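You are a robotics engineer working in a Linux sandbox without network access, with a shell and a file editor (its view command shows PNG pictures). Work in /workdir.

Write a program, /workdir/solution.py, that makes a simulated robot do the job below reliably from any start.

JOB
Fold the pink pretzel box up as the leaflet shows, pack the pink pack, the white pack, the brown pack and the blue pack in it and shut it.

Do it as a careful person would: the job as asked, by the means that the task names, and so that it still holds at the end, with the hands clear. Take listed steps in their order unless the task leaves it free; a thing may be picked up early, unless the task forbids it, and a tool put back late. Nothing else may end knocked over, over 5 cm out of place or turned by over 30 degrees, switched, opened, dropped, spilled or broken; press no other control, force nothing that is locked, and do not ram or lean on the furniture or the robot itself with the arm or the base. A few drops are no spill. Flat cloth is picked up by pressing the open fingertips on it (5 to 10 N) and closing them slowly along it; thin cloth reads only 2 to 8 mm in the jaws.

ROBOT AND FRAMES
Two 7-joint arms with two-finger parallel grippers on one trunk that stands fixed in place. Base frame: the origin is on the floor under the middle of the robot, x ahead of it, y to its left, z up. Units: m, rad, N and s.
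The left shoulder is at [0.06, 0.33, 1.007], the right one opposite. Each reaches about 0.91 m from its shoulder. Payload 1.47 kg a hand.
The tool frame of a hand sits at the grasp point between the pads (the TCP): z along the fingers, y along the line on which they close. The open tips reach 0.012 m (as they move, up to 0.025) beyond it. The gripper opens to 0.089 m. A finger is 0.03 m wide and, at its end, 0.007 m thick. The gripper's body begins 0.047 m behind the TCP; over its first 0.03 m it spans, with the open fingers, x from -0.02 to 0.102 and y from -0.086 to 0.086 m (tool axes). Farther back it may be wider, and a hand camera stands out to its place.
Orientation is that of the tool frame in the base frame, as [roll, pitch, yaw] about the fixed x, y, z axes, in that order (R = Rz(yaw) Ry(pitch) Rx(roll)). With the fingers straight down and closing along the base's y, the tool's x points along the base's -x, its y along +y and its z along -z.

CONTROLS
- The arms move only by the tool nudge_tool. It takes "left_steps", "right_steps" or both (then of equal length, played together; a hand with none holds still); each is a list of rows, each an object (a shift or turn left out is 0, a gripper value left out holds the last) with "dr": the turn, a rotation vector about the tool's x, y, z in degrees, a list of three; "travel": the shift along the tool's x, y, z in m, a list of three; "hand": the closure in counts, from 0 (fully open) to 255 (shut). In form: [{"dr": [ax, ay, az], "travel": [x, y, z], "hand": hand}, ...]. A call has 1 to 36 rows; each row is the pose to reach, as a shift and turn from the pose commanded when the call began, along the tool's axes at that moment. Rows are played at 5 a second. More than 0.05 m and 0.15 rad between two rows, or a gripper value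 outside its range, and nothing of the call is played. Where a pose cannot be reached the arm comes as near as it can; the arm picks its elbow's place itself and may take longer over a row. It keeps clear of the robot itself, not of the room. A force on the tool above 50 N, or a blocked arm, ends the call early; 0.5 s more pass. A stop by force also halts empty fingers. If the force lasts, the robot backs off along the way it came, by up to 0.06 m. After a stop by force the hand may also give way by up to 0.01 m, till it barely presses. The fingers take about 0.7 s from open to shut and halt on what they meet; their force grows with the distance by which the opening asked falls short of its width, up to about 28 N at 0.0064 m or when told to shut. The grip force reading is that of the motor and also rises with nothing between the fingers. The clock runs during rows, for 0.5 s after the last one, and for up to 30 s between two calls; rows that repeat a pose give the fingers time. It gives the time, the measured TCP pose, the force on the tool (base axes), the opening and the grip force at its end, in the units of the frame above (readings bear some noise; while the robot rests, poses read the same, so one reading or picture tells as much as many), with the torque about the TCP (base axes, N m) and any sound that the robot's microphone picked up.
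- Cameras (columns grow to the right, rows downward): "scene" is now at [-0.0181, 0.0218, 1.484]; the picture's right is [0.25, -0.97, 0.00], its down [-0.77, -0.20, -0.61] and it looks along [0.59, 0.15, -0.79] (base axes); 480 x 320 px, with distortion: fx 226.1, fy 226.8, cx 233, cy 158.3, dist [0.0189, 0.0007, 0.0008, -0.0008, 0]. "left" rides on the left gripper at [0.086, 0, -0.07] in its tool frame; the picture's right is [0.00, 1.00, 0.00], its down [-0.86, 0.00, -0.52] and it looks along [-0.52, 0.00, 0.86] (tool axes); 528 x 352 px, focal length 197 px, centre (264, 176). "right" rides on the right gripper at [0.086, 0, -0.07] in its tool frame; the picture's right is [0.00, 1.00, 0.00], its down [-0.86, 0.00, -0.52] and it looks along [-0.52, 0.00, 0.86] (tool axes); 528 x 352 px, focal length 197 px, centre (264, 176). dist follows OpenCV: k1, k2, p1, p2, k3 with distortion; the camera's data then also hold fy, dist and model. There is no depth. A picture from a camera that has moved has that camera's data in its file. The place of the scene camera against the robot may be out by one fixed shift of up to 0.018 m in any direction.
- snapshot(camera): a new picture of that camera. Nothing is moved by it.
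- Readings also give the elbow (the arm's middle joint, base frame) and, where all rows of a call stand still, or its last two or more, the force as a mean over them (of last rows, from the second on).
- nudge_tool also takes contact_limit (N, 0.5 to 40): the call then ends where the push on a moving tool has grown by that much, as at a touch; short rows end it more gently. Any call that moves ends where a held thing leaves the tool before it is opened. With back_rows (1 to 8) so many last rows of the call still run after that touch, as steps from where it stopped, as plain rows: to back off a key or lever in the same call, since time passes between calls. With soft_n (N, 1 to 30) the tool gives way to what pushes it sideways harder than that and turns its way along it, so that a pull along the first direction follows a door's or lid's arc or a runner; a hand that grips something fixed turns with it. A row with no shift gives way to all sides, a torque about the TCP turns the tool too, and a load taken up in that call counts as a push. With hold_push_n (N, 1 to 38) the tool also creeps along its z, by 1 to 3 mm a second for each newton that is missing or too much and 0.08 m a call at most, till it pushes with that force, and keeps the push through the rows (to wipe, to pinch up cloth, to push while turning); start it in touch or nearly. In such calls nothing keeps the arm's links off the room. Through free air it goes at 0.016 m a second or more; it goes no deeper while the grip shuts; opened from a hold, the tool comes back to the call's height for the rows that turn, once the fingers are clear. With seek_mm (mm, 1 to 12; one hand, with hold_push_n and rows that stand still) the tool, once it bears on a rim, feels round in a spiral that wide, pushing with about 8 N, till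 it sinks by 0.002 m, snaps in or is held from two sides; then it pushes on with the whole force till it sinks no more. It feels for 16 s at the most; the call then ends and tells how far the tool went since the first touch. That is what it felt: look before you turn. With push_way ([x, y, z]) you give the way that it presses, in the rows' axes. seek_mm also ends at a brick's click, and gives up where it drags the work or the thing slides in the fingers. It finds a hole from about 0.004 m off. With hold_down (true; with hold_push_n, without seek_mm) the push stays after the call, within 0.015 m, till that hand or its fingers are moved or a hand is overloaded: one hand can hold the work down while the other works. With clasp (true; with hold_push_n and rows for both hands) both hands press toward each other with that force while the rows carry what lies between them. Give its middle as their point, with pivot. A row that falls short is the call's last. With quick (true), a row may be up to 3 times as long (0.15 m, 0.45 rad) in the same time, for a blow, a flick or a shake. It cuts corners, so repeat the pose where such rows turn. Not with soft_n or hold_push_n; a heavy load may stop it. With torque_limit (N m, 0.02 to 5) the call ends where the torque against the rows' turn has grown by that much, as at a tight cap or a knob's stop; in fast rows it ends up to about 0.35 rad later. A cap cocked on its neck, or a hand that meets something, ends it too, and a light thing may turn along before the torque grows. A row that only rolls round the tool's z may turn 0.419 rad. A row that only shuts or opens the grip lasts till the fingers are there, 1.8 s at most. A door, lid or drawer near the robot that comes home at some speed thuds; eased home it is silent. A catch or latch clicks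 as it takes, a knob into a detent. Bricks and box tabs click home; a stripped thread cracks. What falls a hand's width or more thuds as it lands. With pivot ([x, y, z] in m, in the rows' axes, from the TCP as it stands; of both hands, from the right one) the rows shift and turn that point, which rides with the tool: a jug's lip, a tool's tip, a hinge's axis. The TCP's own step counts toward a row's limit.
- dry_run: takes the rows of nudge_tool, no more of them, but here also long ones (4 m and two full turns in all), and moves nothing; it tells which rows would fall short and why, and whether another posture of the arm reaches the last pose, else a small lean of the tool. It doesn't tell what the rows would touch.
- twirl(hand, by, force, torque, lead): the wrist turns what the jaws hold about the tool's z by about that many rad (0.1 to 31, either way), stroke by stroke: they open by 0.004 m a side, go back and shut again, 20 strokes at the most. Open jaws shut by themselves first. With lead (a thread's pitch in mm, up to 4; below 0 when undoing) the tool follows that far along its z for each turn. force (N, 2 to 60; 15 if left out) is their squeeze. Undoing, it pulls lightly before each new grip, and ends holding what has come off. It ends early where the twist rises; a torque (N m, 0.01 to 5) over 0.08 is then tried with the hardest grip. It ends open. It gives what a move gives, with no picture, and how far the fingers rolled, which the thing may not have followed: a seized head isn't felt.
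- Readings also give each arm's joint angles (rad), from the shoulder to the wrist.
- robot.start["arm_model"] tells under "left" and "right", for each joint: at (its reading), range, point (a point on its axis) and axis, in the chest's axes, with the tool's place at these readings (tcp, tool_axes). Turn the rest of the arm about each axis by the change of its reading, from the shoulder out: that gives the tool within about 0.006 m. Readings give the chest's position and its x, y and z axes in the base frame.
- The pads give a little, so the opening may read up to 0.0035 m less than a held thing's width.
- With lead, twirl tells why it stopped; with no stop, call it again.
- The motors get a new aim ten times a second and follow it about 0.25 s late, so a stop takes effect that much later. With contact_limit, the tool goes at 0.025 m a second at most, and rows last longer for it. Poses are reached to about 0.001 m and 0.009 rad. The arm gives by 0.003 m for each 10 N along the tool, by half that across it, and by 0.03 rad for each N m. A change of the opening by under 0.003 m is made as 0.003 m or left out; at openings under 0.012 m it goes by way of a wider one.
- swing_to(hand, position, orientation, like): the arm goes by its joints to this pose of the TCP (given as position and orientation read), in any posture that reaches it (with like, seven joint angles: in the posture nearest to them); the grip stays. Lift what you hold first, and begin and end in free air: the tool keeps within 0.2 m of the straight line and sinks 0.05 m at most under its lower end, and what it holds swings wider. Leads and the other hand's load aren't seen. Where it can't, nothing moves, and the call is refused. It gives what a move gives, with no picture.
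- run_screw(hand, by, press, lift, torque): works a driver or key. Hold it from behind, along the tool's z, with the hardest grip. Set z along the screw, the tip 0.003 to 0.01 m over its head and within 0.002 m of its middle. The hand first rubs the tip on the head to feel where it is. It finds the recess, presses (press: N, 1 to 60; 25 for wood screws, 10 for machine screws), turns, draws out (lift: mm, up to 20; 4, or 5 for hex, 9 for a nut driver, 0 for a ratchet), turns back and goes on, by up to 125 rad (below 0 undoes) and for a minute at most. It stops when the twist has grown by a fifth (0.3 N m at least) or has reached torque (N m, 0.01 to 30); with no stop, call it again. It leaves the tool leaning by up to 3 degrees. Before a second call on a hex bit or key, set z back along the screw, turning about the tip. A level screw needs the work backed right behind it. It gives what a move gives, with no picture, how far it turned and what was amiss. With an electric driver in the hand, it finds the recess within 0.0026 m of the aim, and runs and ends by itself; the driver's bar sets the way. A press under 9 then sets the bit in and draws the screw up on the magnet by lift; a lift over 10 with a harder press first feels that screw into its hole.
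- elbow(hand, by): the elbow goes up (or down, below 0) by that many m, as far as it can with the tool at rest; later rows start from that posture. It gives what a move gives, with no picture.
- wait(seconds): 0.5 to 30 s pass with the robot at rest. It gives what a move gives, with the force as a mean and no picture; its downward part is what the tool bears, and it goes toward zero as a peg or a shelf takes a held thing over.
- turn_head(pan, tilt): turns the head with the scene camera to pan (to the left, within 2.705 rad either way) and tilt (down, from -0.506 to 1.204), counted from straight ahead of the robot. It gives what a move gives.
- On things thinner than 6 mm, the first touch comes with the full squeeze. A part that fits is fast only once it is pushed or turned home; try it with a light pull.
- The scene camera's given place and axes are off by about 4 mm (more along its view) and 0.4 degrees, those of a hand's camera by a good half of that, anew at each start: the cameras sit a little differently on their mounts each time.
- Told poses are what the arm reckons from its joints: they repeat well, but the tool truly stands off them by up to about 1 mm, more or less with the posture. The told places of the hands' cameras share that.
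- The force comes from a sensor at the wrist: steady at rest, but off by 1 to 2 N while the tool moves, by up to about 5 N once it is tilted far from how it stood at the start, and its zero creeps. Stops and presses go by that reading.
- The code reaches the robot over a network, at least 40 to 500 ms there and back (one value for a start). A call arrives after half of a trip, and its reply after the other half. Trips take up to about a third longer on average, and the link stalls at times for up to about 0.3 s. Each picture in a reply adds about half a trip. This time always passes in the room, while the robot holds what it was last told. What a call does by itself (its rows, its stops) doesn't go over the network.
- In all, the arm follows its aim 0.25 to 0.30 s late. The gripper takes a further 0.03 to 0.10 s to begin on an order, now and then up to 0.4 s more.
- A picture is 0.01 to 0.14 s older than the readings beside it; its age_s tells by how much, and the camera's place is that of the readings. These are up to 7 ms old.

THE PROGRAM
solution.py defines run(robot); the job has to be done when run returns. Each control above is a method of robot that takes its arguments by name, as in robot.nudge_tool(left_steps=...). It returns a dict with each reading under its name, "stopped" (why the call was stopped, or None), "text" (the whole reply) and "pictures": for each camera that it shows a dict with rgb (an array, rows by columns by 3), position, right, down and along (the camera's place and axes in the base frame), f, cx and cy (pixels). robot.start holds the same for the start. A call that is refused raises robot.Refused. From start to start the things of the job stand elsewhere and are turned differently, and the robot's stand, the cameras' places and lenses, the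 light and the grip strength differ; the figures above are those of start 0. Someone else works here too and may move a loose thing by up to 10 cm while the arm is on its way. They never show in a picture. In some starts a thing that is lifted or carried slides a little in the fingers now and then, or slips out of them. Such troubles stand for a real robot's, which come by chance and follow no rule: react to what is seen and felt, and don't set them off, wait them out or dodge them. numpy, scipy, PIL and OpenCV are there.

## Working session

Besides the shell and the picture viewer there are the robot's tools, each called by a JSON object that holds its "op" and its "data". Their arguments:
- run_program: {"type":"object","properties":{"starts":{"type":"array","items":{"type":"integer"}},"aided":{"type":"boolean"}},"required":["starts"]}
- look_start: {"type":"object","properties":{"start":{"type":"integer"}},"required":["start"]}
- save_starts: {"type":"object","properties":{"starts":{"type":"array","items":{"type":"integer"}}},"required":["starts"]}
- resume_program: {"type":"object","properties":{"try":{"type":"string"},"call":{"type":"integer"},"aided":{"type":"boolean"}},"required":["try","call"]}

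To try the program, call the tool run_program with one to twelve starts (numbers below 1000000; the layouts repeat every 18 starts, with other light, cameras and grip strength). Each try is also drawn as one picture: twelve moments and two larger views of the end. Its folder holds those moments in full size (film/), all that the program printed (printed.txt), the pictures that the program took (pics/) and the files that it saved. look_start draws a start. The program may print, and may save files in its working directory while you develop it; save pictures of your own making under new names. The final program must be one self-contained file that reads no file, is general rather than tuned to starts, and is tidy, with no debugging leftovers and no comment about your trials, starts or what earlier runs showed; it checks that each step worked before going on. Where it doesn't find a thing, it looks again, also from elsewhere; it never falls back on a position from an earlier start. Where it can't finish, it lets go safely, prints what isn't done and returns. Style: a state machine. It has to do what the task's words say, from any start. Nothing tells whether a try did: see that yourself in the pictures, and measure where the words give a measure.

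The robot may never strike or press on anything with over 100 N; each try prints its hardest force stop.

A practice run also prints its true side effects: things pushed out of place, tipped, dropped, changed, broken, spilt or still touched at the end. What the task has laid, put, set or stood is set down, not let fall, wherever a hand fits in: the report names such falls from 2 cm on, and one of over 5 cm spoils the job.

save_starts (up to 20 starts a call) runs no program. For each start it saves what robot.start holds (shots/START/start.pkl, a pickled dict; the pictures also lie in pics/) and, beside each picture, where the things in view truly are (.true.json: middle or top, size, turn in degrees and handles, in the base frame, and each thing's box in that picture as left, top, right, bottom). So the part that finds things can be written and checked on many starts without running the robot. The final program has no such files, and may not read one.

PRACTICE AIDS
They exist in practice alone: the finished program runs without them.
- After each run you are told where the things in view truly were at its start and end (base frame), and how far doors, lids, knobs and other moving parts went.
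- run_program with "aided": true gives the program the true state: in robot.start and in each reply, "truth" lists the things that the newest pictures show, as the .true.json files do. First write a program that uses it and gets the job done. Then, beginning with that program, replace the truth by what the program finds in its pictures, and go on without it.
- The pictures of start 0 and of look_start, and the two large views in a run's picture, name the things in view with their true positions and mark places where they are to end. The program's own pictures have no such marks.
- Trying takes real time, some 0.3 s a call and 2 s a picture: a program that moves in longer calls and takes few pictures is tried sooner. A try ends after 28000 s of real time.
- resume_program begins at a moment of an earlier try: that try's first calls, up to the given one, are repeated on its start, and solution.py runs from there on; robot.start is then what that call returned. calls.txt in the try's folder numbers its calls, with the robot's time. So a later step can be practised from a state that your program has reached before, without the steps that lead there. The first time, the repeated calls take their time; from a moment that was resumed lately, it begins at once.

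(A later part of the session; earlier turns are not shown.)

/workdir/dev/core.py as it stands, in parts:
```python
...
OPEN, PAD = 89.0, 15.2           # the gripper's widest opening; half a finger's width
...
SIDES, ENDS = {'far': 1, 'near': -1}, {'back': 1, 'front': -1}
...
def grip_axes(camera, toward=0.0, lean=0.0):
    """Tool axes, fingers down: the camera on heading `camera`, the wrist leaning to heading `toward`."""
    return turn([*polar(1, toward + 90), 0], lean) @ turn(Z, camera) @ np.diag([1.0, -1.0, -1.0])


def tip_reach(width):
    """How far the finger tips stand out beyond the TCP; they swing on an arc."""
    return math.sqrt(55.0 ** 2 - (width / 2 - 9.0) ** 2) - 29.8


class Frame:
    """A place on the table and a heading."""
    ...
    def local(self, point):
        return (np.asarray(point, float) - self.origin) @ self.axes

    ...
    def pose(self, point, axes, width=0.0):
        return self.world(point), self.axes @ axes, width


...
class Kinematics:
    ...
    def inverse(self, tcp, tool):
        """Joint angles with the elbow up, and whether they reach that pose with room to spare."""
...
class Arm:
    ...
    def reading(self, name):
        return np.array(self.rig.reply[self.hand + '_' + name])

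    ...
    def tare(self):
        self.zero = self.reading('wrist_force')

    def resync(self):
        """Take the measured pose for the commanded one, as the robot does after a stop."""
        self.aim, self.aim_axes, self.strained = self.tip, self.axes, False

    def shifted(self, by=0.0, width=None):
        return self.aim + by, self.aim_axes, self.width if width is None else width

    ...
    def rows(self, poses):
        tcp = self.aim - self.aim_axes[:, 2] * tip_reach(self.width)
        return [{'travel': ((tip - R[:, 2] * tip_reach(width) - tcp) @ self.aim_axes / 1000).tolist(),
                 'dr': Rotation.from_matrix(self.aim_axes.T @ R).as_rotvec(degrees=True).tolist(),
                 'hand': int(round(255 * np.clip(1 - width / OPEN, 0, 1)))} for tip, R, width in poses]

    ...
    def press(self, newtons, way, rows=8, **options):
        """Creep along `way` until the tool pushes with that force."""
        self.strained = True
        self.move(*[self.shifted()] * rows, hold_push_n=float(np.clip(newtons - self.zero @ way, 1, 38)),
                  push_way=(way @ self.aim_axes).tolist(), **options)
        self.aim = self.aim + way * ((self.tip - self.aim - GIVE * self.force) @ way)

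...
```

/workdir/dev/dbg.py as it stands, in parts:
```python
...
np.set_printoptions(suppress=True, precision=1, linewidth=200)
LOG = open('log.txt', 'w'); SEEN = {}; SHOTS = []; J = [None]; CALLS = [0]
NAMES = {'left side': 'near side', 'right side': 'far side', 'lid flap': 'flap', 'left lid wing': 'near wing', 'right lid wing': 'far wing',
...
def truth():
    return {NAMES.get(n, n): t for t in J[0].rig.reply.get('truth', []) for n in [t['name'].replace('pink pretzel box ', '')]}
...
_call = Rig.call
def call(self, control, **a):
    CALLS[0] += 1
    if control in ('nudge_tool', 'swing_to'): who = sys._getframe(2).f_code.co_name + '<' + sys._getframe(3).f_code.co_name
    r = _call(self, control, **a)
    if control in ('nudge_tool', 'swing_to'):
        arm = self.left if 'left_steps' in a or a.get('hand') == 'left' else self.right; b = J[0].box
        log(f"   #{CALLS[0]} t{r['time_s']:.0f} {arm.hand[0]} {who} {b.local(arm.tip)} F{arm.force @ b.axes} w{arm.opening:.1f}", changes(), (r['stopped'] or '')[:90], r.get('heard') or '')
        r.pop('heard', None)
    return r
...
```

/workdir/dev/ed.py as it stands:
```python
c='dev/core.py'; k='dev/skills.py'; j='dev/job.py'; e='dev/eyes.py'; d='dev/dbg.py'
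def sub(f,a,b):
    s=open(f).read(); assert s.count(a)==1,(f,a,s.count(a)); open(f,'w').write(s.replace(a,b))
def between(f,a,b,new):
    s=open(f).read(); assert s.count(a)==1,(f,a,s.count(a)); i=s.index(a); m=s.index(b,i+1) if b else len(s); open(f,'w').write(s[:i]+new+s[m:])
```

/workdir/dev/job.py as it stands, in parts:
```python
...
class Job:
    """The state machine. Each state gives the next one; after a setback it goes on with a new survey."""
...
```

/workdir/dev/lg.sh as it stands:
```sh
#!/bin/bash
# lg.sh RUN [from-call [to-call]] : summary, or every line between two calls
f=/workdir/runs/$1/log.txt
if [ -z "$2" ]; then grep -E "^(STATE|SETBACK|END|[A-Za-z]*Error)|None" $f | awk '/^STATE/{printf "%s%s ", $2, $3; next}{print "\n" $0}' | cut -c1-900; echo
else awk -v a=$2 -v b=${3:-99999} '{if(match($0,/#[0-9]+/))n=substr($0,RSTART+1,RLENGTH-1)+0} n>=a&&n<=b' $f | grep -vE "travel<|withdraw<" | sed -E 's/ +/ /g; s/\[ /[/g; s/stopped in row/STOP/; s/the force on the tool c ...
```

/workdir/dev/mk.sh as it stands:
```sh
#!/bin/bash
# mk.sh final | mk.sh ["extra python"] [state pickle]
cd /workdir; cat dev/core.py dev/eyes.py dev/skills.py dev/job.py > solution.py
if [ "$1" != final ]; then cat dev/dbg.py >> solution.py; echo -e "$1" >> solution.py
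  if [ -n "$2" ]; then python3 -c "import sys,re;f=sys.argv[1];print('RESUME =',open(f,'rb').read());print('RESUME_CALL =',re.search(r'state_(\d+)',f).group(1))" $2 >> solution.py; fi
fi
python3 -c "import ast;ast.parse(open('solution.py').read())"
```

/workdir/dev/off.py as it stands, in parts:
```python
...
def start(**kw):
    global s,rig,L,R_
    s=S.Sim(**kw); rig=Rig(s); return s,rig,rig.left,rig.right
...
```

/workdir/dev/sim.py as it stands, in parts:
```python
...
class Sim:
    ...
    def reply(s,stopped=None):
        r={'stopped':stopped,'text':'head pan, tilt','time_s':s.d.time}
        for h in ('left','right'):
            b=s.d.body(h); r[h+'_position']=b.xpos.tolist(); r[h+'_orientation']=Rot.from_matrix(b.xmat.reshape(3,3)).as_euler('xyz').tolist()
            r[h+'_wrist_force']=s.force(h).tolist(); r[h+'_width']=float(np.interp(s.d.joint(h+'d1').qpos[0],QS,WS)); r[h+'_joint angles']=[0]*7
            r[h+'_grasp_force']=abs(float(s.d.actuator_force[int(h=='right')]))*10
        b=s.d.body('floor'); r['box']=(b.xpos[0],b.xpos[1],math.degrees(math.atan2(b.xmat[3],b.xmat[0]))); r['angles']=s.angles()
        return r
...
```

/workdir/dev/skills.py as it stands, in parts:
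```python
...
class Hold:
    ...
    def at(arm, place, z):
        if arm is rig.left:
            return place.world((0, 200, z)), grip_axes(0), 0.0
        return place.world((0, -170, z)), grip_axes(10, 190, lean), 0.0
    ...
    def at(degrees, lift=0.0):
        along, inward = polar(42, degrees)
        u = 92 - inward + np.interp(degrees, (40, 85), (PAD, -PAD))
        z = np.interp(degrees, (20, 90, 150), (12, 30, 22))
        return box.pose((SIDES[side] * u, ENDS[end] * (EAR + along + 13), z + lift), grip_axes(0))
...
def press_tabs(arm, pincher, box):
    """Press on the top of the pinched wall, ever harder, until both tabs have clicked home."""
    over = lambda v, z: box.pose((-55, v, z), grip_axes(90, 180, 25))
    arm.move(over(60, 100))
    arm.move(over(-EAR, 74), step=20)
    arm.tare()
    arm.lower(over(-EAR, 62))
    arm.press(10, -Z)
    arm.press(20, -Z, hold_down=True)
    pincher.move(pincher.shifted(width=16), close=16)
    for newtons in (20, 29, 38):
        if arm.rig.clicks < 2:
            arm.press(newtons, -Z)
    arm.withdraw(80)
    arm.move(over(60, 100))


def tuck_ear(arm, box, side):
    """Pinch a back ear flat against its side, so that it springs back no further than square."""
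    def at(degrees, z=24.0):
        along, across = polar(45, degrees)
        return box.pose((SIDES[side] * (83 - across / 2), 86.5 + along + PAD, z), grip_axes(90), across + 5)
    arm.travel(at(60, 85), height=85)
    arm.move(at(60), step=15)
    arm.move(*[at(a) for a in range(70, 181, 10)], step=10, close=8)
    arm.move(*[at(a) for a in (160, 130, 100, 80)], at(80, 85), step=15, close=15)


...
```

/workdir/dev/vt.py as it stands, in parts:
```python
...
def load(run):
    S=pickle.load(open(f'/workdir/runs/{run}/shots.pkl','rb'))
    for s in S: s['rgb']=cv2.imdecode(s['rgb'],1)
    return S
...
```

{"op": "resume_program", "data": {"try": "050_start7", "call": 166, "aided": true}}

```text
start 7: the program ran to its end; ended at 346 s after 54 calls; force stops 0; side effects: none; picture: runs/052_start7/film.png
truly, at the start (base frame, m): pink pretzel box middle [0.465, 0.055, 0.741], turned 6.0 degrees; pink pack middle [0.476, -0.217, 0.75], turned -96.0 degrees; pink pretzel box inside top [0.465, 0.056, 0.742], turned 6.0 degrees; white pack middle [0.384, -0.176, 0.75], turned 12.0 degrees; brown pack middle [0.593, -0.194, 0.75], turned 177.0 degrees; blue pack middle [0.692, -0.148, 0.75], turned -115.0 degrees; pink pretzel box left side middle [0.355, 0.044, 0.741], turned to -0.0 degrees (shut 90.0, open 0.0); pink pretzel box left front ear middle [0.366, -0.069, 0.741], turned to 0.0 degrees (shut 90.0, open 0.0); pink pretzel box left back ear middle [0.344, 0.157, 0.741], turned to 0.0 degrees (shut 90.0, open 0.0); pink pretzel box front wall middle [0.476, -0.059, 0.741], turned to -0.0 degrees (shut 90.0, open 0.0); pink pretzel box back wall middle [0.454, 0.168, 0.741], turned to -0.0 degrees (shut 90.0, open 0.0); pink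 pretzel box wall top middle [0.479, -0.088, 0.741], turned to -0.0 degrees (shut 90.0, open 0.0); pink pretzel box inner wall middle [0.481, -0.117, 0.741], turned to -0.0 degrees (shut 90.0, open 0.0); pink pretzel box right side middle [0.575, 0.065, 0.741], turned to 0.0 degrees (shut 90.0, open 0.0); pink pretzel box right front ear middle [0.586, -0.048, 0.741], turned to -0.0 degrees (shut 90.0, open 0.0); pink pretzel box right back ear middle [0.564, 0.178, 0.741], turned to 0.0 degrees (shut 90.0, open 0.0)
truly, at the end (base frame, m): pink pretzel box middle [0.437, 0.075, 0.741], turned -15.0 degrees; pink pack middle [0.476, -0.217, 0.75], turned -96.0 degrees; pink pretzel box inside top [0.437, 0.076, 0.742], turned -15.0 degrees; white pack middle [0.395, -0.336, 0.75], turned -90.0 degrees; brown pack middle [0.595, -0.28, 0.75], turned -179.0 degrees; pink pretzel box left back ear middle [0.399, 0.177, 0.774], turned to 82.5 degrees (shut 90.0, open 0.0); pink pretzel box left side middle [0.349, 0.098, 0.767], turned to 74.6 degrees (shut 90.0, open 0.0); pink pretzel box back wall middle [0.466, 0.186, 0.741], turned to -0.0 degrees (shut 90.0, open 0.0); pink pretzel box inner wall middle [0.411, -0.021, 0.799], turned to 63.6 degrees (shut 90.0, open 0.0); pink pretzel box wall top middle [0.405, -0.043, 0.784], turned to 39.6 degrees (shut 90.0, open 0.0); pink pretzel box right back ear middle [0.521, 0.145, 0.775], turned to 81.9 degrees (shut 90.0, open 0.0); pink pretzel box left front ear middle [0.354, 0.006, 0.775], turned to 83.3 degrees (shut 90.0, open 0.0); pink pretzel box front wall middle [0.41, -0.026, 0.761], turned to 48.7 degrees (shut 90.0, open 0.0); pink pretzel box right front ear middle [0.475, -0.026, 0.775], turned to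 82.8 degrees (shut 90.0, open 0.0); pink pretzel box right side middle [0.525, 0.052, 0.767], turned to 73.6 degrees (shut 90.0, open 0.0); pink pretzel box left lid wing middle [0.397, 0.322, 0.741], turned to 0.2 degrees (shut 90.0, open 0.0)
truly, parts that move: pink pretzel box left side turns from 90 (shut) to 0 (open) degrees: -0 at the start, -0 to 91.5 on the way, 74.6 at the end; pink pretzel box left front ear turns from 90 (shut) to 0 (open) degrees: 0 at the start, 0 to 104.7 on the way, 83.3 at the end; pink pretzel box left back ear turns from 90 (shut) to 0 (open) degrees: 0 at the start, 0 to 83.9 on the way, 82.5 at the end; pink pretzel box front wall turns from 90 (shut) to 0 (open) degrees: -0 at the start, -0 to 96.7 on the way, 48.7 at the end; pink pretzel box back wall turns from 90 (shut) to 0 (open) degrees: -0 at the start, -0 to 0.6 on the way, -0 at the end; pink pretzel box wall top turns from 90 (shut) to 0 (open) degrees: -0 at the start, -0 to 72.4 on the way, 39.6 at the end; pink pretzel box inner wall turns from 90 (shut) to 0 (open) degrees: -0 at the start, -0 to 107.8 on the way, 63.6 at the end; pink pretzel box right side turns from 90 (shut) to 0 (open) degrees: 0 at the start, 0 to 91.5 on the way, 73.6 at the end
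ABORT lock_front the tabs did not click home
Not done: the inner wall is not in its slots, the back wall is not up, the wings and the flap are not in, not every pack is in the box, the lid is not shut.
```

```bash
cd /workdir && dev/lg.sh 052_start7 196 260
```

```text
 #196 t312 l press<settle_on [-0. 88.6 41.8] F[0.4 -0.8 16.8] w91.3 
 FIT [4] [438 83 -14.6] [178, 178] err [0.1 0.1] -0.4 fw=48 wt=-4(1) fs=88(92) fbe=84(82) ffe=84 ns=93(92) nbe=87(83) nfe=84(89) 
 #198 t315 r roll_inner_wall<lock_front [35.7 -209.3 110.4] F[-0.2 -0.1 0. ] w0.0 
 #200 t317 r roll_inner_wall<lock_front [34.5 -162.2 44.8] F[-0.3 0. -0.1] w0.0 
 #201 t324 r roll_inner_wall<lock_front [35.6 -83.9 19.6] F[0.1 1.9 1.9] w6.5 wt=72 iw=108 fw=90 
 #202 t325 r roll_inner_wall<lock_front [35.5 -84. 19.2] F[-0.7 0.6 4.6] w6.5 
 #205 t329 l press_tabs<lock_front [-60.4 60.8 112.1] F[-0.3 0.4 -0.1] w0.0 
 #206 t331 l press_tabs<lock_front [-55. -84.7 74.9] F[-0.1 0.5 -0.1] w0.0 
 #207 t332 l lower<press_tabs [-54.8 -84.3 61.9] F[-0.1 -0.3 0. ] w0.0 
 #208 t333 l press<press_tabs [-54.8 -84.3 59. ] F[0.1 -1. 1.6] w0.0 fs=89 
 #209 t334 l press<press_tabs [-55. -83.8 58.7] F[0.8 -0.9 2. ] w0.0 
 #210 t335 r press_tabs<lock_front [35.3 -85.1 18.3] F[0. 0.7 0. ] w16.4 iw=99 
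 #211 t336 l press<press_tabs [-55.3 -84.2 58.7] F[0. -1.2 2.8] w0.0 
 #212 t337 l press<press_tabs [-55.3 -84.2 58.7] F[0.1 -1.4 2.9] w0.0 
 #213 t338 l press<press_tabs [-55.3 -84.2 58.7] F[0.1 -1.3 2.8] w0.0 
 #216 t342 l press_tabs<lock_front [-55.1 59.9 99.6] F[-0.3 0. 0.6] w0.0 
 #217 t343 r release_front_wall<lock_front [35.5 -84.2 17.5] F[-0. 0.5 0.9] w29.5 iw=92 wt=60 
 #218 t345 r release_front_wall<lock_front [34.7 -84.7 109.6] F[-0.1 -0. -0.2] w29.5 iw=64 ffe=83 wt=40 ns=76 fw=49 nfe=84 fs=74 
 #219 t346 r stand_by<lock_front [10.2 -190. 164.4] F[-0.1 0.1 0. ] w29.5 
SETBACK lock_front the tabs did not click home
END 346.0 ['lock_front', 'raise_back', 'fold_wings', 'fill', 'shut']
```

View /workdir/runs/052_start7/film.png

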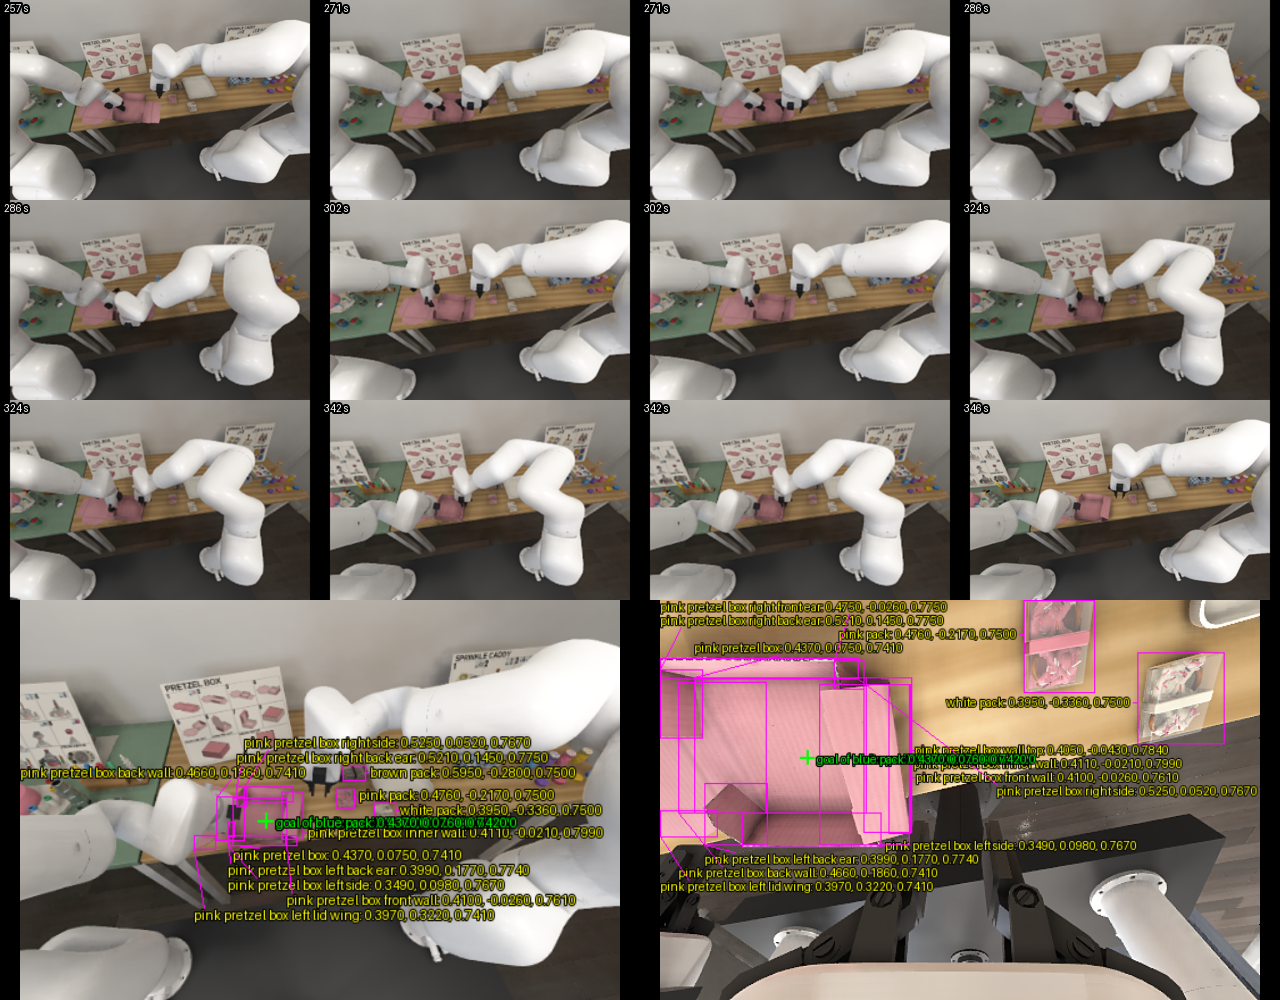

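```bash
cd /workdir && sed -n 205,214p runs/052_start7/calls.txt | cut -c1-600; ls runs/052_start7 runs/052_start7/film
```

```text
205 329.2 s nudge_tool
206 331.4 s nudge_tool
207 332.4 s nudge_tool
208 333.4 s nudge_tool
209 334.2 s nudge_tool
210 335.2 s nudge_tool
211 336.0 s nudge_tool
212 336.8 s nudge_tool
213 337.7 s nudge_tool
214 339.6 s nudge_tool
runs/052_start7:
calls.txt
film
film.png
log.txt
pics
printed.txt
shots.pkl
solution.py
state_166_lock_front.pkl

runs/052_start7/film:
00_257s.png
01_271s.png
02_271s.png
03_286s.png
04_286s.png
05_302s.png
06_302s.png
07_324s.png
08_324s.png
09_342s.png
10_342s.png
11_346s.png
```

```bash
cd /workdir && python3 - <<'EOF'
exec(open('dev/ed.py').read())
sub(d,"    r = _call(self, control, **a)\n","    r = _call(self, control, **a)\n    print(f'#{CALLS[0]}', control, ' | '.join(l for l in r.get('text', '').splitlines() if not re.match(r'(left|right|chest|head)[_ ]\\w+.*:|time_s', l))[:700], file=TEXTS, flush=True)\n")
sub(d,"LOG = open(","TEXTS = open('texts.txt', 'w'); LOG = open(")
EOF
cat > /tmp/x.py <<'EOF'
def lock_front(self):
    L, R = self.left, self.right; R.width = 0; L.width = 0; R.resync(); L.resync()
    box = self.box = self.box.at(Frame(438, 83, -14.6)); L.tare()
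    def A(tag): T = truth(); print(tag, [T[n]['now'] for n in ('front wall', 'wall top', 'inner wall') if n in T], box.local(L.tip), L.force @ box.axes, self.rig.clicks, L.reading('elbow'), R.reading('elbow'))
    L.press(10, -Z); A('p'); print(self.rig.reply['text'][:900])
    print(self.rig.robot.dry_run(left_steps=L.rows([L.shifted(-Z * 10), L.shifted(-Z * 25)]))['text'][:900])
Job.lock_front = lock_front
EOF
dev/mk.sh "$(cat /tmp/x.py)" runs/050_start7/state_166_lock_front.pkl
```

```text
(no output)
```

{"op": "resume_program", "data": {"try": "052_start7", "call": 207, "aided": true}}

```text
start 7: the program ran to its end; ended at 334 s after 2 calls; force stops 0; side effects: wb box front is still touched; wb box roll is still touched; wb box inner is still touched; picture: runs/053_start7/film.png
truly, at the start (base frame, m): pink pretzel box middle [0.465, 0.055, 0.741], turned 6.0 degrees; pink pack middle [0.476, -0.217, 0.75], turned -96.0 degrees; pink pretzel box inside top [0.465, 0.056, 0.742], turned 6.0 degrees; white pack middle [0.384, -0.176, 0.75], turned 12.0 degrees; brown pack middle [0.593, -0.194, 0.75], turned 177.0 degrees; blue pack middle [0.692, -0.148, 0.75], turned -115.0 degrees; pink pretzel box left side middle [0.355, 0.044, 0.741], turned to -0.0 degrees (shut 90.0, open 0.0); pink pretzel box left front ear middle [0.366, -0.069, 0.741], turned to 0.0 degrees (shut 90.0, open 0.0); pink pretzel box left back ear middle [0.344, 0.157, 0.741], turned to 0.0 degrees (shut 90.0, open 0.0); pink pretzel box front wall middle [0.476, -0.059, 0.741], turned to -0.0 degrees (shut 90.0, open 0.0); pink pretzel box back wall middle [0.454, 0.168, 0.741], turned to -0.0 degrees (shut 90.0, open 0.0); pink pretzel box wall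 top middle [0.479, -0.088, 0.741], turned to -0.0 degrees (shut 90.0, open 0.0); pink pretzel box inner wall middle [0.481, -0.117, 0.741], turned to -0.0 degrees (shut 90.0, open 0.0); pink pretzel box right side middle [0.575, 0.065, 0.741], turned to 0.0 degrees (shut 90.0, open 0.0); pink pretzel box right front ear middle [0.586, -0.048, 0.741], turned to -0.0 degrees (shut 90.0, open 0.0); pink pretzel box right back ear middle [0.564, 0.178, 0.741], turned to 0.0 degrees (shut 90.0, open 0.0)
truly, at the end (base frame, m): pink pretzel box middle [0.438, 0.083, 0.741], turned -14.0 degrees; pink pack middle [0.476, -0.217, 0.75], turned -96.0 degrees; pink pretzel box inside top [0.438, 0.084, 0.742], turned -14.0 degrees; white pack middle [0.395, -0.336, 0.75], turned -90.0 degrees; brown pack middle [0.595, -0.28, 0.75], turned -179.0 degrees; pink pretzel box right front ear middle [0.47, -0.013, 0.768], turned to 89.7 degrees (shut 90.0, open 0.0); pink pretzel box wall top middle [0.417, 0.001, 0.796], turned to 72.4 degrees (shut 90.0, open 0.0); pink pretzel box inner wall middle [0.418, 0.003, 0.77], turned to 107.8 degrees (shut 90.0, open 0.0); pink pretzel box front wall middle [0.417, -0.001, 0.768], turned to 89.9 degrees (shut 90.0, open 0.0); pink pretzel box left front ear middle [0.364, 0.015, 0.768], turned to 89.7 degrees (shut 90.0, open 0.0); pink pretzel box right side middle [0.52, 0.062, 0.768], turned to 88.7 degrees (shut 90.0, open 0.0); pink pretzel box left side middle [0.357, 0.104, 0.768], turned to 88.7 degrees (shut 90.0, open 0.0); pink pretzel box right back ear middle [0.514, 0.155, 0.768], turned to 82.1 degrees (shut 90.0, open 0.0); pink pretzel box left back ear middle [0.406, 0.183, 0.768], turned to 82.6 degrees (shut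 90.0, open 0.0); pink pretzel box back wall middle [0.467, 0.194, 0.741], turned to -0.0 degrees (shut 90.0, open 0.0); pink pretzel box lid middle [0.494, 0.301, 0.741], turned to 0.0 degrees (shut 90.0, open 0.0)
truly, parts that move: pink pretzel box left side turns from 90 (shut) to 0 (open) degrees: -0 at the start, -0 to 91.5 on the way, 88.7 at the end; pink pretzel box left front ear turns from 90 (shut) to 0 (open) degrees: 0 at the start, 0 to 89.7 on the way, 89.7 at the end; pink pretzel box left back ear turns from 90 (shut) to 0 (open) degrees: 0 at the start, 0 to 83.9 on the way, 82.6 at the end; pink pretzel box front wall turns from 90 (shut) to 0 (open) degrees: -0 at the start, -0 to 89.9 on the way, 89.9 at the end; pink pretzel box back wall turns from 90 (shut) to 0 (open) degrees: -0 at the start, -0 to 0.6 on the way, -0 at the end; pink pretzel box wall top turns from 90 (shut) to 0 (open) degrees: -0 at the start, -0 to 72.4 on the way, 72.4 at the end; pink pretzel box inner wall turns from 90 (shut) to 0 (open) degrees: -0 at the start, -0 to 107.8 on the way, 107.8 at the end; pink pretzel box right side turns from 90 (shut) to 0 (open) degrees: 0 at the start, 0 to 91.5 on the way, 88.7 at the end
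p [89.9, 72.4, 107.8] [-54.8 -84.5  59. ] [ 0.2 -0.7  1.6] 0 [0.1 0.3 1.3] [ 0.2 -0.2  1.3]
time_s: 333.4
left_position: [0.3538, 0.0177, 0.8212]
left_orientation: [2.709, 0.005, 1.316]
left_wrist_force: [0.2, -0.3, 2.3]
left_mean force: [0.13, 0.42, 1.34]
left_wrist_torque: [-0.07, 0.08, -0.02]
left_width: 0.0
left_grasp_force: 17.6
left_joint angles: [-0.384, 0.038, 1.18, 2.597, -1.038, 0.286, 3.079]
left_elbow: [0.1069, 0.297, 1.2989]
left hand out of reach, approached as far as the arm can: row 2 (row 2: joint 7 at its end (1 is at the shoulder); short by 0.0 m and 0.0 rad)
right_position: [0.4514, -0.0077, 0.7836]
right_orientation: [-3.14, -0.002, -0.251]
right_wrist_force: [-0.9, 0.3, 4.4]
right_mean force: [-0.76, 0.29, 4.28]
right_wrist_torque: [-0.01, -0.07, 0.02]
right_width: 0.0065
right_grasp_force: 4.6
right_joint angles: [1.021, 0.422, -0.339, 2.091, 0.223, 0.66, 0.784]
right_elbow: [0.161, -0.1979, 1.254]
left joints allow a turn about the tool's z of: [6.109, 0
every row is in reach
Not done: the inner wall is not in its slots, the back wall is not up, the wings and the flap are not in, not every pack is in the box, the lid is not shut.
```

```bash
cd /workdir && cat > /tmp/k.py <<'EOF'
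import pickle,sys
exec(open('dev/core.py').read())
st=pickle.load(open('shots/7/start.pkl','rb'))
K={h:Kinematics(st,h) for h in ('left','right')}
np.set_printoptions(precision=2,suppress=True,linewidth=200)
def ik(h,pose):
    tip,R,w=pose; return K[h].inverse(tip-R[:,2]*tip_reach(w),R)
if __name__=='__main__':
  print(K['left'].range.T)
  for cam,tow,lean in ((90,180,25),(90,180,10),(90,135,20),(70,180,20),(60,150,25),(45,135,30),(0,135,30),(0,90,35),(-90,180,25),(-90,135,30),(180,180,20)):
    print(cam,tow,lean,end=': ')
    for x,y in ((368,75),(368,130),(450,100),(538,75),(538,130)):
        b=Frame(x,y,-16); q,ok=ik('left',b.pose((-55,-85,55),grip_axes(cam,tow,lean))); print(q[4:],int(ok),end=' ')
    print()
EOF
python3 /tmp/k.py
```

```text
[[-3.05 -2.02 -3.05 -0.05 -3.05 -1.66 -3.05]
 [ 3.05  2.06  3.05  3.16  3.05  3.11  3.05]]
90 180 25: [-1.03  0.32 -3.06] 0 [-1.07  0.26 -3.13] 0 [-1.05  0.21  3.02] 0 [-0.86  0.2   2.75] 1 [-0.92  0.13  2.7 ] 1 
90 180 10: [-0.26  0.44  2.5 ] 1 [-0.25  0.42  2.39] 1 [-0.2   0.43  2.25] 1 [-0.15  0.5   2.11] 1 [-0.13  0.45  2.  ] 1 
90 135 20: [0.3  0.09 1.98] 1 [0.47 0.11 1.75] 1 [0.57 0.17 1.54] 1 [0.51 0.27 1.5 ] 1 [0.61 0.28 1.31] 1 
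70 180 20: [-0.74  0.33  2.6 ] 1 [-0.74  0.28  2.49] 1 [-0.68  0.25  2.33] 1 [-0.51  0.27  2.09] 1 [-0.49  0.21  1.98] 1 
60 150 25: [-1.04 -0.02  2.58] 1 [-0.6  -0.08  2.08] 1 [ 0.54 -0.05  1.08] 1 [0.55 0.05 0.97] 1 [0.84 0.07 0.61] 1 
45 135 30: [-0.69 -0.28  1.93] 1 [ 1.98  0.01 -0.43] 1 [ 1.61  0.1  -0.21] 1 [1.28 0.17 0.  ] 1 [ 1.31  0.23 -0.14] 1 
0 135 30: [-0.69 -0.28  1.15] 1 [ 1.98  0.01 -1.21] 1 [ 1.61  0.1  -0.99] 1 [ 1.28  0.17 -0.78] 1 [ 1.31  0.23 -0.92] 1 
0 90 35: [ 1.23  0.57 -0.62] 1 [ 1.14  0.65 -0.68] 1 [ 1.05  0.7  -0.64] 1 [ 0.94  0.77 -0.55] 1 [ 0.9   0.82 -0.63] 1 
-90 180 25: [-1.03  0.32  0.08] 1 [-1.07  0.26  0.01] 1 [-1.05  0.21 -0.12] 1 [-0.86  0.2  -0.39] 1 [-0.91  0.13 -0.44] 1 
-90 135 30: [-0.69 -0.28 -0.42] 1 [ 1.98  0.01 -2.78] 1 [ 1.61  0.1  -2.57] 1 [ 1.28  0.17 -2.35] 1 [ 1.31  0.23 -2.49] 1 
180 180 20: [-0.74  0.33 -1.77] 1 [-0.74  0.28 -1.87] 1 [-0.68  0.25 -2.04] 1 [-0.51  0.27 -2.27] 1 [-0.49  0.21 -2.39] 1 
```

```bash
cd /workdir && python3 - <<'EOF'
exec(open('dev/ed.py').read())
sub(k,"grip_axes(90, 180, 25))","grip_axes(65, 185, 18))")
EOF
dev/mk.sh "MAX_FAILS=0; STOP_AT=('fill',)" runs/050_start7/state_166_lock_front.pkl
```

```text
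(no output)
```

{"op": "resume_program", "data": {"try": "050_start7", "call": 166, "aided": true}}

```text
start 7: the program ran to its end; ended at 561 s after 170 calls; force stops 0; side effects: none; picture: runs/054_start7/film.png
truly, at the start (base frame, m): pink pretzel box middle [0.465, 0.055, 0.741], turned 6.0 degrees; pink pack middle [0.476, -0.217, 0.75], turned -96.0 degrees; pink pretzel box inside top [0.465, 0.056, 0.742], turned 6.0 degrees; white pack middle [0.384, -0.176, 0.75], turned 12.0 degrees; brown pack middle [0.593, -0.194, 0.75], turned 177.0 degrees; blue pack middle [0.692, -0.148, 0.75], turned -115.0 degrees; pink pretzel box left side middle [0.355, 0.044, 0.741], turned to -0.0 degrees (shut 90.0, open 0.0); pink pretzel box left front ear middle [0.366, -0.069, 0.741], turned to 0.0 degrees (shut 90.0, open 0.0); pink pretzel box left back ear middle [0.344, 0.157, 0.741], turned to 0.0 degrees (shut 90.0, open 0.0); pink pretzel box front wall middle [0.476, -0.059, 0.741], turned to -0.0 degrees (shut 90.0, open 0.0); pink pretzel box back wall middle [0.454, 0.168, 0.741], turned to -0.0 degrees (shut 90.0, open 0.0); pink pretzel box wall top middle [0.479, -0.088, 0.741], turned to -0.0 degrees (shut 90.0, open 0.0); pink pretzel box inner wall middle [0.481, -0.117, 0.741], turned to -0.0 degrees (shut 90.0, open 0.0); pink pretzel box right side middle [0.575, 0.065, 0.741], turned to 0.0 degrees (shut 90.0, open 0.0); pink pretzel box right front ear middle [0.586, -0.048, 0.741], turned to -0.0 degrees (shut 90.0, open 0.0); pink pretzel box right back ear middle [0.564, 0.178, 0.741], turned to 0.0 degrees (shut 90.0, open 0.0)
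truly, at the end (base frame, m): pink pretzel box middle [0.485, 0.02, 0.741], turned 18.0 degrees; pink pack middle [0.476, -0.217, 0.75], turned -96.0 degrees; pink pretzel box inside top [0.484, 0.021, 0.742], turned 18.0 degrees; white pack middle [0.395, -0.336, 0.75], turned -90.0 degrees; brown pack middle [0.595, -0.28, 0.75], turned -179.0 degrees; blue pack middle [0.692, -0.148, 0.75], turned -115.0 degrees; pink pretzel box lid flap middle [0.391, 0.315, 0.766], turned to 86.4 degrees (shut 90.0, open 0.0); pink pretzel box wall top middle [0.51, -0.061, 0.795], turned to 85.9 degrees (shut 90.0, open 0.0); pink pretzel box right lid wing middle [0.492, 0.261, 0.763], turned to 90.0 degrees (shut 90.0, open 0.0); pink pretzel box lid middle [0.417, 0.234, 0.742], turned to 0.6 degrees (shut 90.0, open 0.0); pink pretzel box left lid wing middle [0.339, 0.213, 0.763], turned to 89.6 degrees (shut 90.0, open 0.0); pink pretzel box front wall middle [0.511, -0.063, 0.768], turned to 89.5 degrees (shut 90.0, open 0.0); pink pretzel box inner wall middle [0.51, -0.059, 0.769], turned to 93.3 degrees (shut 90.0, open 0.0); pink pretzel box back wall middle [0.45, 0.129, 0.741], turned to -0.0 degrees (shut 90.0, open 0.0); pink pretzel box right back ear middle [0.512, 0.117, 0.768], turned to 90.3 degrees (shut 90.0, open 0.0); pink pretzel box left back ear middle [0.406, 0.087, 0.768], turned to 84.0 degrees (shut 90.0, open 0.0)
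truly, parts that move: pink pretzel box left side turns from 90 (shut) to 0 (open) degrees: -0 at the start, -0 to 91.5 on the way, 89.1 at the end; pink pretzel box left front ear turns from 90 (shut) to 0 (open) degrees: 0 at the start, 0 to 90 on the way, 89.6 at the end; pink pretzel box left back ear turns from 90 (shut) to 0 (open) degrees: 0 at the start, 0 to 133.2 on the way, 84 at the end; pink pretzel box front wall turns from 90 (shut) to 0 (open) degrees: -0 at the start, -0 to 90.5 on the way, 89.5 at the end; pink pretzel box back wall turns from 90 (shut) to 0 (open) degrees: -0 at the start, -2.9 to 90.5 on the way, -0 at the end; pink pretzel box wall top turns from 90 (shut) to 0 (open) degrees: -0 at the start, -0 to 88.5 on the way, 85.9 at the end; pink pretzel box inner wall turns from 90 (shut) to 0 (open) degrees: -0 at the start, -0 to 107.6 on the way, 93.3 at the end; pink pretzel box right side turns from 90 (shut) to 0 (open) degrees: 0 at the start, 0 to 91.5 on the way, 89.5 at the end
Not done: not every pack is in the box, the lid is not shut.
```

```bash
cd /workdir && dev/lg.sh $(ls runs | tail -1) 200 360
```

```text
 #200 t318 r roll_inner_wall<lock_front [35.4 -161.9 44.8] F[0.1 0.1 0.1] w0.0 
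 #201 t324 r roll_inner_wall<lock_front [35.4 -82.6 20.2] F[0.4 2.3 1.4] w8.5 wt=73 iw=104 fw=90 
 #202 t325 r roll_inner_wall<lock_front [35.3 -83.8 19.7] F[-0.3 0.9 3.9] w6.5 iw=108 
 #205 t330 l press_tabs<lock_front [-59.2 59.6 111.4] F[-0.1 0.5 -0.2] w0.0 
 #206 t332 l press_tabs<lock_front [-54.9 -81.8 74.8] F[-0.2 -0.4 -0.1] w0.0 
 #207 t333 l lower<press_tabs [-55.1 -81.7 62.5] F[-0.1 0.2 -0.4] w0.0 
 #208 t335 l press<press_tabs [-54.4 -82.8 57.5] F[-3.2 1.3 9.5] w0.0 wt=78 iw=102 
 #209 t337 l press<press_tabs [-53.5 -83.5 56.8] F[-6.3 3.1 20.6] w0.0 wt=84 iw=96 
 #210 t338 r press_tabs<lock_front [34.9 -84.8 19. ] F[-0.1 0.1 0.2] w16.4 wt=87 iw=92 
 #211 t340 l press<press_tabs [-52.7 -85.7 56.7] F[-4.9 0.8 20.5] w0.0 bw=-3 click, click
 #214 t344 l press_tabs<lock_front [-55.3 59.4 99.9] F[-0.1 -0.1 -0.6] w0.0 
 #215 t346 r release_front_wall<lock_front [35.2 -84.7 18.1] F[-0.1 0.1 0.1] w30.4 
 #216 t347 r release_front_wall<lock_front [35.3 -85.1 109.2] F[-0.2 0.4 -0.4] w30.4 
 #217 t348 r stand_by<lock_front [10.1 -190.6 164.3] F[0. 0.2 -0.2] w30.4 
STATE align #218 t348
 #220 t352 l stand_by<align [9.6 290.4 165.2] F[-0. 0.4 -0.2] w0.0 
 FIT [6] [442 82 -14.1] [146, 153] err [0.9 1.1] 0.2 fbe=84 nbe=85 
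 #222 t354 r grip_front_wall<align [0.1 -85.5 110. ] F[-0.2 -0. 0. ] w30.4 
 #224 t358 r lower<grip_front_wall [0.2 -84.7 25.2] F[-0. -0.2 -0.1] w33.1 
 #225 t360 r grip_front_wall<align [0.5 -84.3 26.1] F[0.3 -0.1 2. ] w6.5 
 #226 t365 r slide_by_front_wall<align [101.5 -121.5 26.3] F[-1.2 -0.2 2.5] w6.5 
 #227 t367 r release_front_wall<align [101.8 -121.9 24.7] F[-0. -0.3 -0.2] w30.4 
 #228 t368 r release_front_wall<align [100.6 -121.8 110.1] F[-0.2 -0.4 -0.1] w30.4 
 #229 t370 l stand_by<align [9.9 289.7 164.9] F[0.1 0.5 0. ] w0.0 
 FIT [7] [485 20 17.7] [147, 158] err [1.2 0.3] -0.0 fbe=84(83) nbe=85(83) 
STATE raise_back #230 t370
 #231 t371 l stand_by<raise_back [9.7 290.3 164.9] F[0. 0.1 -0.2] w0.0 
 FIT [8] [485 21 17.8] [146, 149] err [1.1 0.5] 0.0 fbe=84(83) nbe=85(83) 
 #233 t372 r grip_front_wall<raise_back [-0.1 -84.4 110. ] F[0. -0.2 0.2] w30.4 
 #235 t376 r lower<grip_front_wall [0.4 -84.6 24.9] F[0. 0.1 -0.1] w33.1 
 #236 t378 r grip_front_wall<raise_back [0.7 -84.4 26.1] F[0. 0. 2.3] w6.5 
 #237 t380 l tuck_ear<raise_back [63.6 124.5 84.9] F[-0.2 0.7 -0.1] w0.0 
 #239 t383 l tuck_ear<raise_back [63.8 124.2 24. ] F[-0.2 0.6 0.3] w43.6 
 #240 t386 l tuck_ear<raise_back [81.8 57.3 25. ] F[-1.3 3.7 2. ] w7.6 fbe=172 
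 #241 t389 l tuck_ear<raise_back [60.6 109.6 83.6] F[0.5 0.6 -0.1] w48.8 fbe=90 
 #242 t391 l tuck_ear<raise_back [-63.3 124.7 84.8] F[-0.2 0.3 -0.2] w48.8 
 #244 t393 l tuck_ear<raise_back [-63.6 124.2 23.8] F[-0.3 0.6 -0.2] w43.6 
 #245 t396 l tuck_ear<raise_back [-87.8 70.9 23.9] F[-9.9 31.6 14.7] w2.0 nbe=133 
 #246 t400 l tuck_ear<raise_back [-60.4 109.9 83.3] F[-0.4 0.6 -0.1] w49.7 nbe=84 
 #248 t403 l stand_by<raise_back [9.8 290.4 165.2] F[-0.3 -0. 0.1] w49.7 
 #250 t405 r release_front_wall<raise_back [0.2 -85.2 25.8] F[-0.1 0. -0.3] w30.4 
 #251 t406 r release_front_wall<raise_back [-0.1 -84.6 109.2] F[-0.2 0.2 -0.6] w30.4 
 #252 t407 l stand_by<pin [9.8 290.1 165.2] F[-0.3 -0.1 0.1] w49.7 
 FIT [10] [484 21 17.8] [157, 160] err [1.5 0.9] 0.0 fbe=90(90) nbe=90(84) 
 #254 t408 r pin<raise_back [40.2 -10.1 110. ] F[-0.4 0.1 -0.6] w30.4 
 FIT [11] [484 21 17.8] [157, 160] err [1.4 1. ] 0.1 fbe=90(90) nbe=90(84) 
 #257 t411 r apply<pin [39.9 -10. 70.2] F[-0.1 0.3 -0.3] w0.0 
 #258 t414 r lower<apply [40. -9.9 6.9] F[-0.1 0. -0.1] w0.0 
 #259 t416 r press<settle_on [42.3 -9.2 1.9] F[-4. -1.3 13.9] w0.0 
 #260 t417 r settle_on<apply [41.2 -9.9 1.6] F[4. 1.4 11. ] w0.0 
 #261 t419 r press<settle_on [41.1 -9.9 1.2] F[-7.1 -2.2 29.3] w0.0 
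 #262 t420 r settle_on<apply [41.2 -9.9 1.2] F[2.5 1.2 24.9] w0.0 
 #263 t421 r press<settle_on [41.2 -9.9 1.1] F[-0.6 0.2 30.4] w0.0 
 FIT [12] [485 21 17.8] [139, 150] err [1.5 0.5] 0.0 fbe=90(90) nbe=90(84) 
 #265 t423 l scoop<raise_back_wall [-60. 321.5 110.4] F[0.2 0.5 0.3] w49.7 
 #267 t426 l lower<scoop [-60. 319.7 5.7] F[-0.1 0.1 0.4] w88.4 
 #268 t427 l scoop<raise_back_wall [-60.4 308.6 5.4] F[0.3 1.5 -0.1] w88.7 
 #269 t434 l scoop<raise_back_wall [-60.2 96.5 195.5] F[-0.1 0. -0.2] w88.4 fl=3 li=78 bw=12 
 #270 t435 l raise_back_wall<raise_back [-60.5 139.1 202.8] F[-0.2 0.1 -0.3] w7.2 bw=8 li=81 
 #271 t436 l raise_back_wall<raise_back [-60.4 141.4 189.4] F[1.6 0.1 0. ] w2.0 
 #272 t440 l raise_back_wall<raise_back [-60.5 44.4 226.8] F[-2.9 1.1 -1.7] w2.0 fl=-18 bw=78 li=30 
 #273 t443 l press<raise_back_wall [-59.7 43.2 231.8] F[-1.5 2.6 -8.6] w2.0 fl=-14 bw=90 li=14 
 #274 t449 l raise_back_wall<raise_back [-59.4 298.1 74.4] F[-1.3 -2.2 -0.3] w2.0 fl=70 bw=3 
 #275 t451 l raise_back_wall<raise_back [-60. 298.7 71.6] F[-1.4 -0.1 0.1] w49.7 fl=32 li=25 
 #276 t453 l raise_back_wall<raise_back [-59. 299.2 185.1] F[-2. -0.2 -0.1] w49.7 
STATE fold_wings #276 t453
 #279 t458 r stand_by<unpin [10.1 -190.5 165.5] F[-0.2 -0.3 0. ] w0.0 
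 #281 t460 l stand_by<pin [9.7 290. 164.9] F[-2. 0.2 -0.1] w49.7 
 FIT [14] [485 21 17.6] [143, 144] err [1.1 0.6] -0.0 bw=2(1) li=24(25) fl=33(32) fbe=90 nbe=90 
 #283 t462 r pin<fold_wings [-0.4 185.2 109.9] F[0. -0.3 -0.2] w0.0 
 FIT [15] [486 21 17.7] [114, 115] err [1.2 0.4] 0.1 bw=2(1) li=25(25) fl=33(32) fbe=90(90) nbe=90(84) 
 #285 t463 r apply<pin [0.5 184.7 69.9] F[-0.1 -0.4 0.1] w0.0 
 #286 t466 r lower<apply [0.1 185.2 9. ] F[-0.1 0.6 0.1] w0.0 li=8 bw=0 
 #287 t468 r press<settle_on [1.5 186.2 2.1] F[-3.8 -2.6 13.1] w0.0 li=0 
 #288 t469 r settle_on<apply [-0.4 184.8 2.4] F[3.1 2.6 9.2] w0.0 
 #289 t471 r press<settle_on [-0.2 184.8 1.9] F[-5.1 -3.1 25.4] w0.0 
 #290 t472 r settle_on<apply [-0.2 184.7 2.1] F[2.8 3. 21.3] w0.0 
 #291 t474 r press<settle_on [-0.2 184.7 2. ] F[0.9 1.4 25.9] w0.0 
 FIT [16] [485 20 17.5] [92, 94] err [0.3 0.2] -0.2 bw=1(-0) li=-0(0) fl=32(32) fbe=90(90) nbe=90(84) 
 #293 t477 l fold_panel<fold [88.7 255.7 110.1] F[-1.9 -0. -0.3] w49.7 
 #295 t480 l fold_panel<fold [85.4 255.1 4.9] F[0.1 -0.1 0.7] w88.7 
 #296 t482 l press<fold_panel [86.3 254.6 3.1] F[0.3 0.2 3.7] w89.3 
 #297 t484 l press<fold_panel [81.6 255.2 3.3] F[5. -0.6 1.9] w88.7 
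 #298 t487 l press<fold_panel [85.5 255.2 -0.1] F[4.7 2.7 13.9] w90.0 
 #299 t493 l fold_panel<fold [3.1 255.5 6.8] F[0.3 -0.3 0.8] w88.7 fw=3 
 #300 t495 l fold_panel<fold [50.9 255.3 73.2] F[0. 0. 0.1] w88.7 
 #301 t496 l fold<fold_wings [88.4 255.1 150.1] F[0.4 -0.5 0.4] w88.7 
 READ [17] far wing 8.0 3.3
 FIT [17] [484 20 17.3] [218, 223] err [-0.3 0.2] -0.5 fl=32(32) fbe=90(90) fw=6(3) nbe=90(84) 
 #303 t497 l fold_panel<fold [89.4 255.1 110.8] F[0.7 0.1 0.8] w88.7 
 #305 t500 l fold_panel<fold [85.7 255.5 4.6] F[0.1 -0.4 0.4] w88.7 
 #306 t502 l press<fold_panel [86. 255.3 3. ] F[-0.1 -0.1 3.1] w89.3 
 #307 t504 l press<fold_panel [81.2 255.1 3.2] F[6.2 0.3 1. ] w88.7 
 #308 t507 l press<fold_panel [85.2 254.9 0.1] F[3.7 1.9 14.2] w90.0 
 #309 t513 l fold_panel<fold [4.8 254.9 8.1] F[0.8 0.6 4.9] w89.3 fw=172 
 #310 t515 l fold_panel<fold [51.3 255. 73.6] F[-0.1 -0.7 0.2] w88.7 fw=90 
 #311 t516 l fold<fold_wings [88. 255.6 150. ] F[0.1 -0.3 0.2] w88.7 
 READ [18] far wing 92.0 90.0
 FIT [18] [485 19 17.6] [187, 231] err [0. -0.5] -0.2 fl=31(32) fbe=90(90) fw=95(90) nbe=90(84) 
 #313 t518 l fold_panel<fold [-89.3 255. 109.6] F[0.4 -0.3 0.7] w88.7 
 #315 t521 l lower<fold_panel [-84.2 255.2 0.7] F[-0.3 -0.1 0.6] w88.7 
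 #316 t523 l press<fold_panel [-81.7 255.5 0. ] F[-6. -1.5 0.6] w88.7 
 #317 t529 l fold_panel<fold [-4.8 254.9 10.5] F[-0.2 -0.2 3.5] w89.3 nw=172 
 #318 t531 l fold_panel<fold [-52.7 255.1 75.4] F[-0.4 0. -0.1] w88.7 nw=90 
 #319 t533 l fold<fold_wings [-87.9 254.9 150.2] F[-0.2 -0.3 -0.2] w88.7 
 READ [19] near wing 92.0 89.6
 FIT [19] [486 20 17.8] [174, 220] err [1.9 -0.5] 0.3 fl=31(32) fbe=90(90) fw=92(90) nbe=90(84) nw=91(90) 
 #321 t536 l fold_panel<fold [14.6 315.4 110.2] F[-0.1 0. 0.1] w88.7 
 #323 t538 l fold_panel<fold [15. 312.1 5.5] F[-0.1 0.7 0.4] w88.7 
 #324 t540 l press<fold_panel [15. 313.2 2.9] F[-1.2 0.6 4.5] w89.3 
 #325 t543 l press<fold_panel [15.9 307.5 3. ] F[-0.6 3.3 5.2] w88.7 
 #326 t545 l press<fold_panel [15.8 308.5 1.6] F[-3.8 5.4 14.7] w89.3 
 #327 t551 l fold_panel<fold [15.3 257.9 21.6] F[0.2 -0.4 1.8] w39.6 fl=168 
 #328 t554 l fold_panel<fold [14.2 278.9 65. ] F[-0. -0.1 0.1] w88.4 fl=86 
 #329 t555 l fold<fold_wings [15.5 316.6 149.8] F[-0.2 0.3 0. ] w88.4 
 READ [20] flap 88.0 86.4
 FIT [20] [485 19 17.5] [150, 154] err [0.7 -0.6] -0.2 fl=87(86) fbe=90(90) fw=101(90) nbe=90(84) nw=92(90) 
 #331 t556 l stand_by<fold_wings [10.3 289.7 165.5] F[-0.5 0.2 0.1] w88.4 
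 #335 t561 r stand_by<unpin [9.8 -191.7 164.7] F[-0.1 0. -0.2] w0.0 
STATE fill #336 t561
END 560.9 ['fill', 'shut']
```

```bash
cd /workdir && python3 - <<'EOF'
exec(open('dev/ed.py').read())
sub(k,"(SIDES[side] * (83 - across / 2), 86.5 + along + PAD, z), grip_axes(90), across + 5)","(SIDES[side] * (85 - across / 2), 86.5 + along + PAD, z), grip_axes(90), across + 9)")
sub(k,'"""Pinch a back ear flat against its side','"""Push a back ear flat against its side')
EOF
dev/mk.sh "MAX_FAILS=0" runs/054_start7/state_336_fill.pkl
```

```text
(no output)
```

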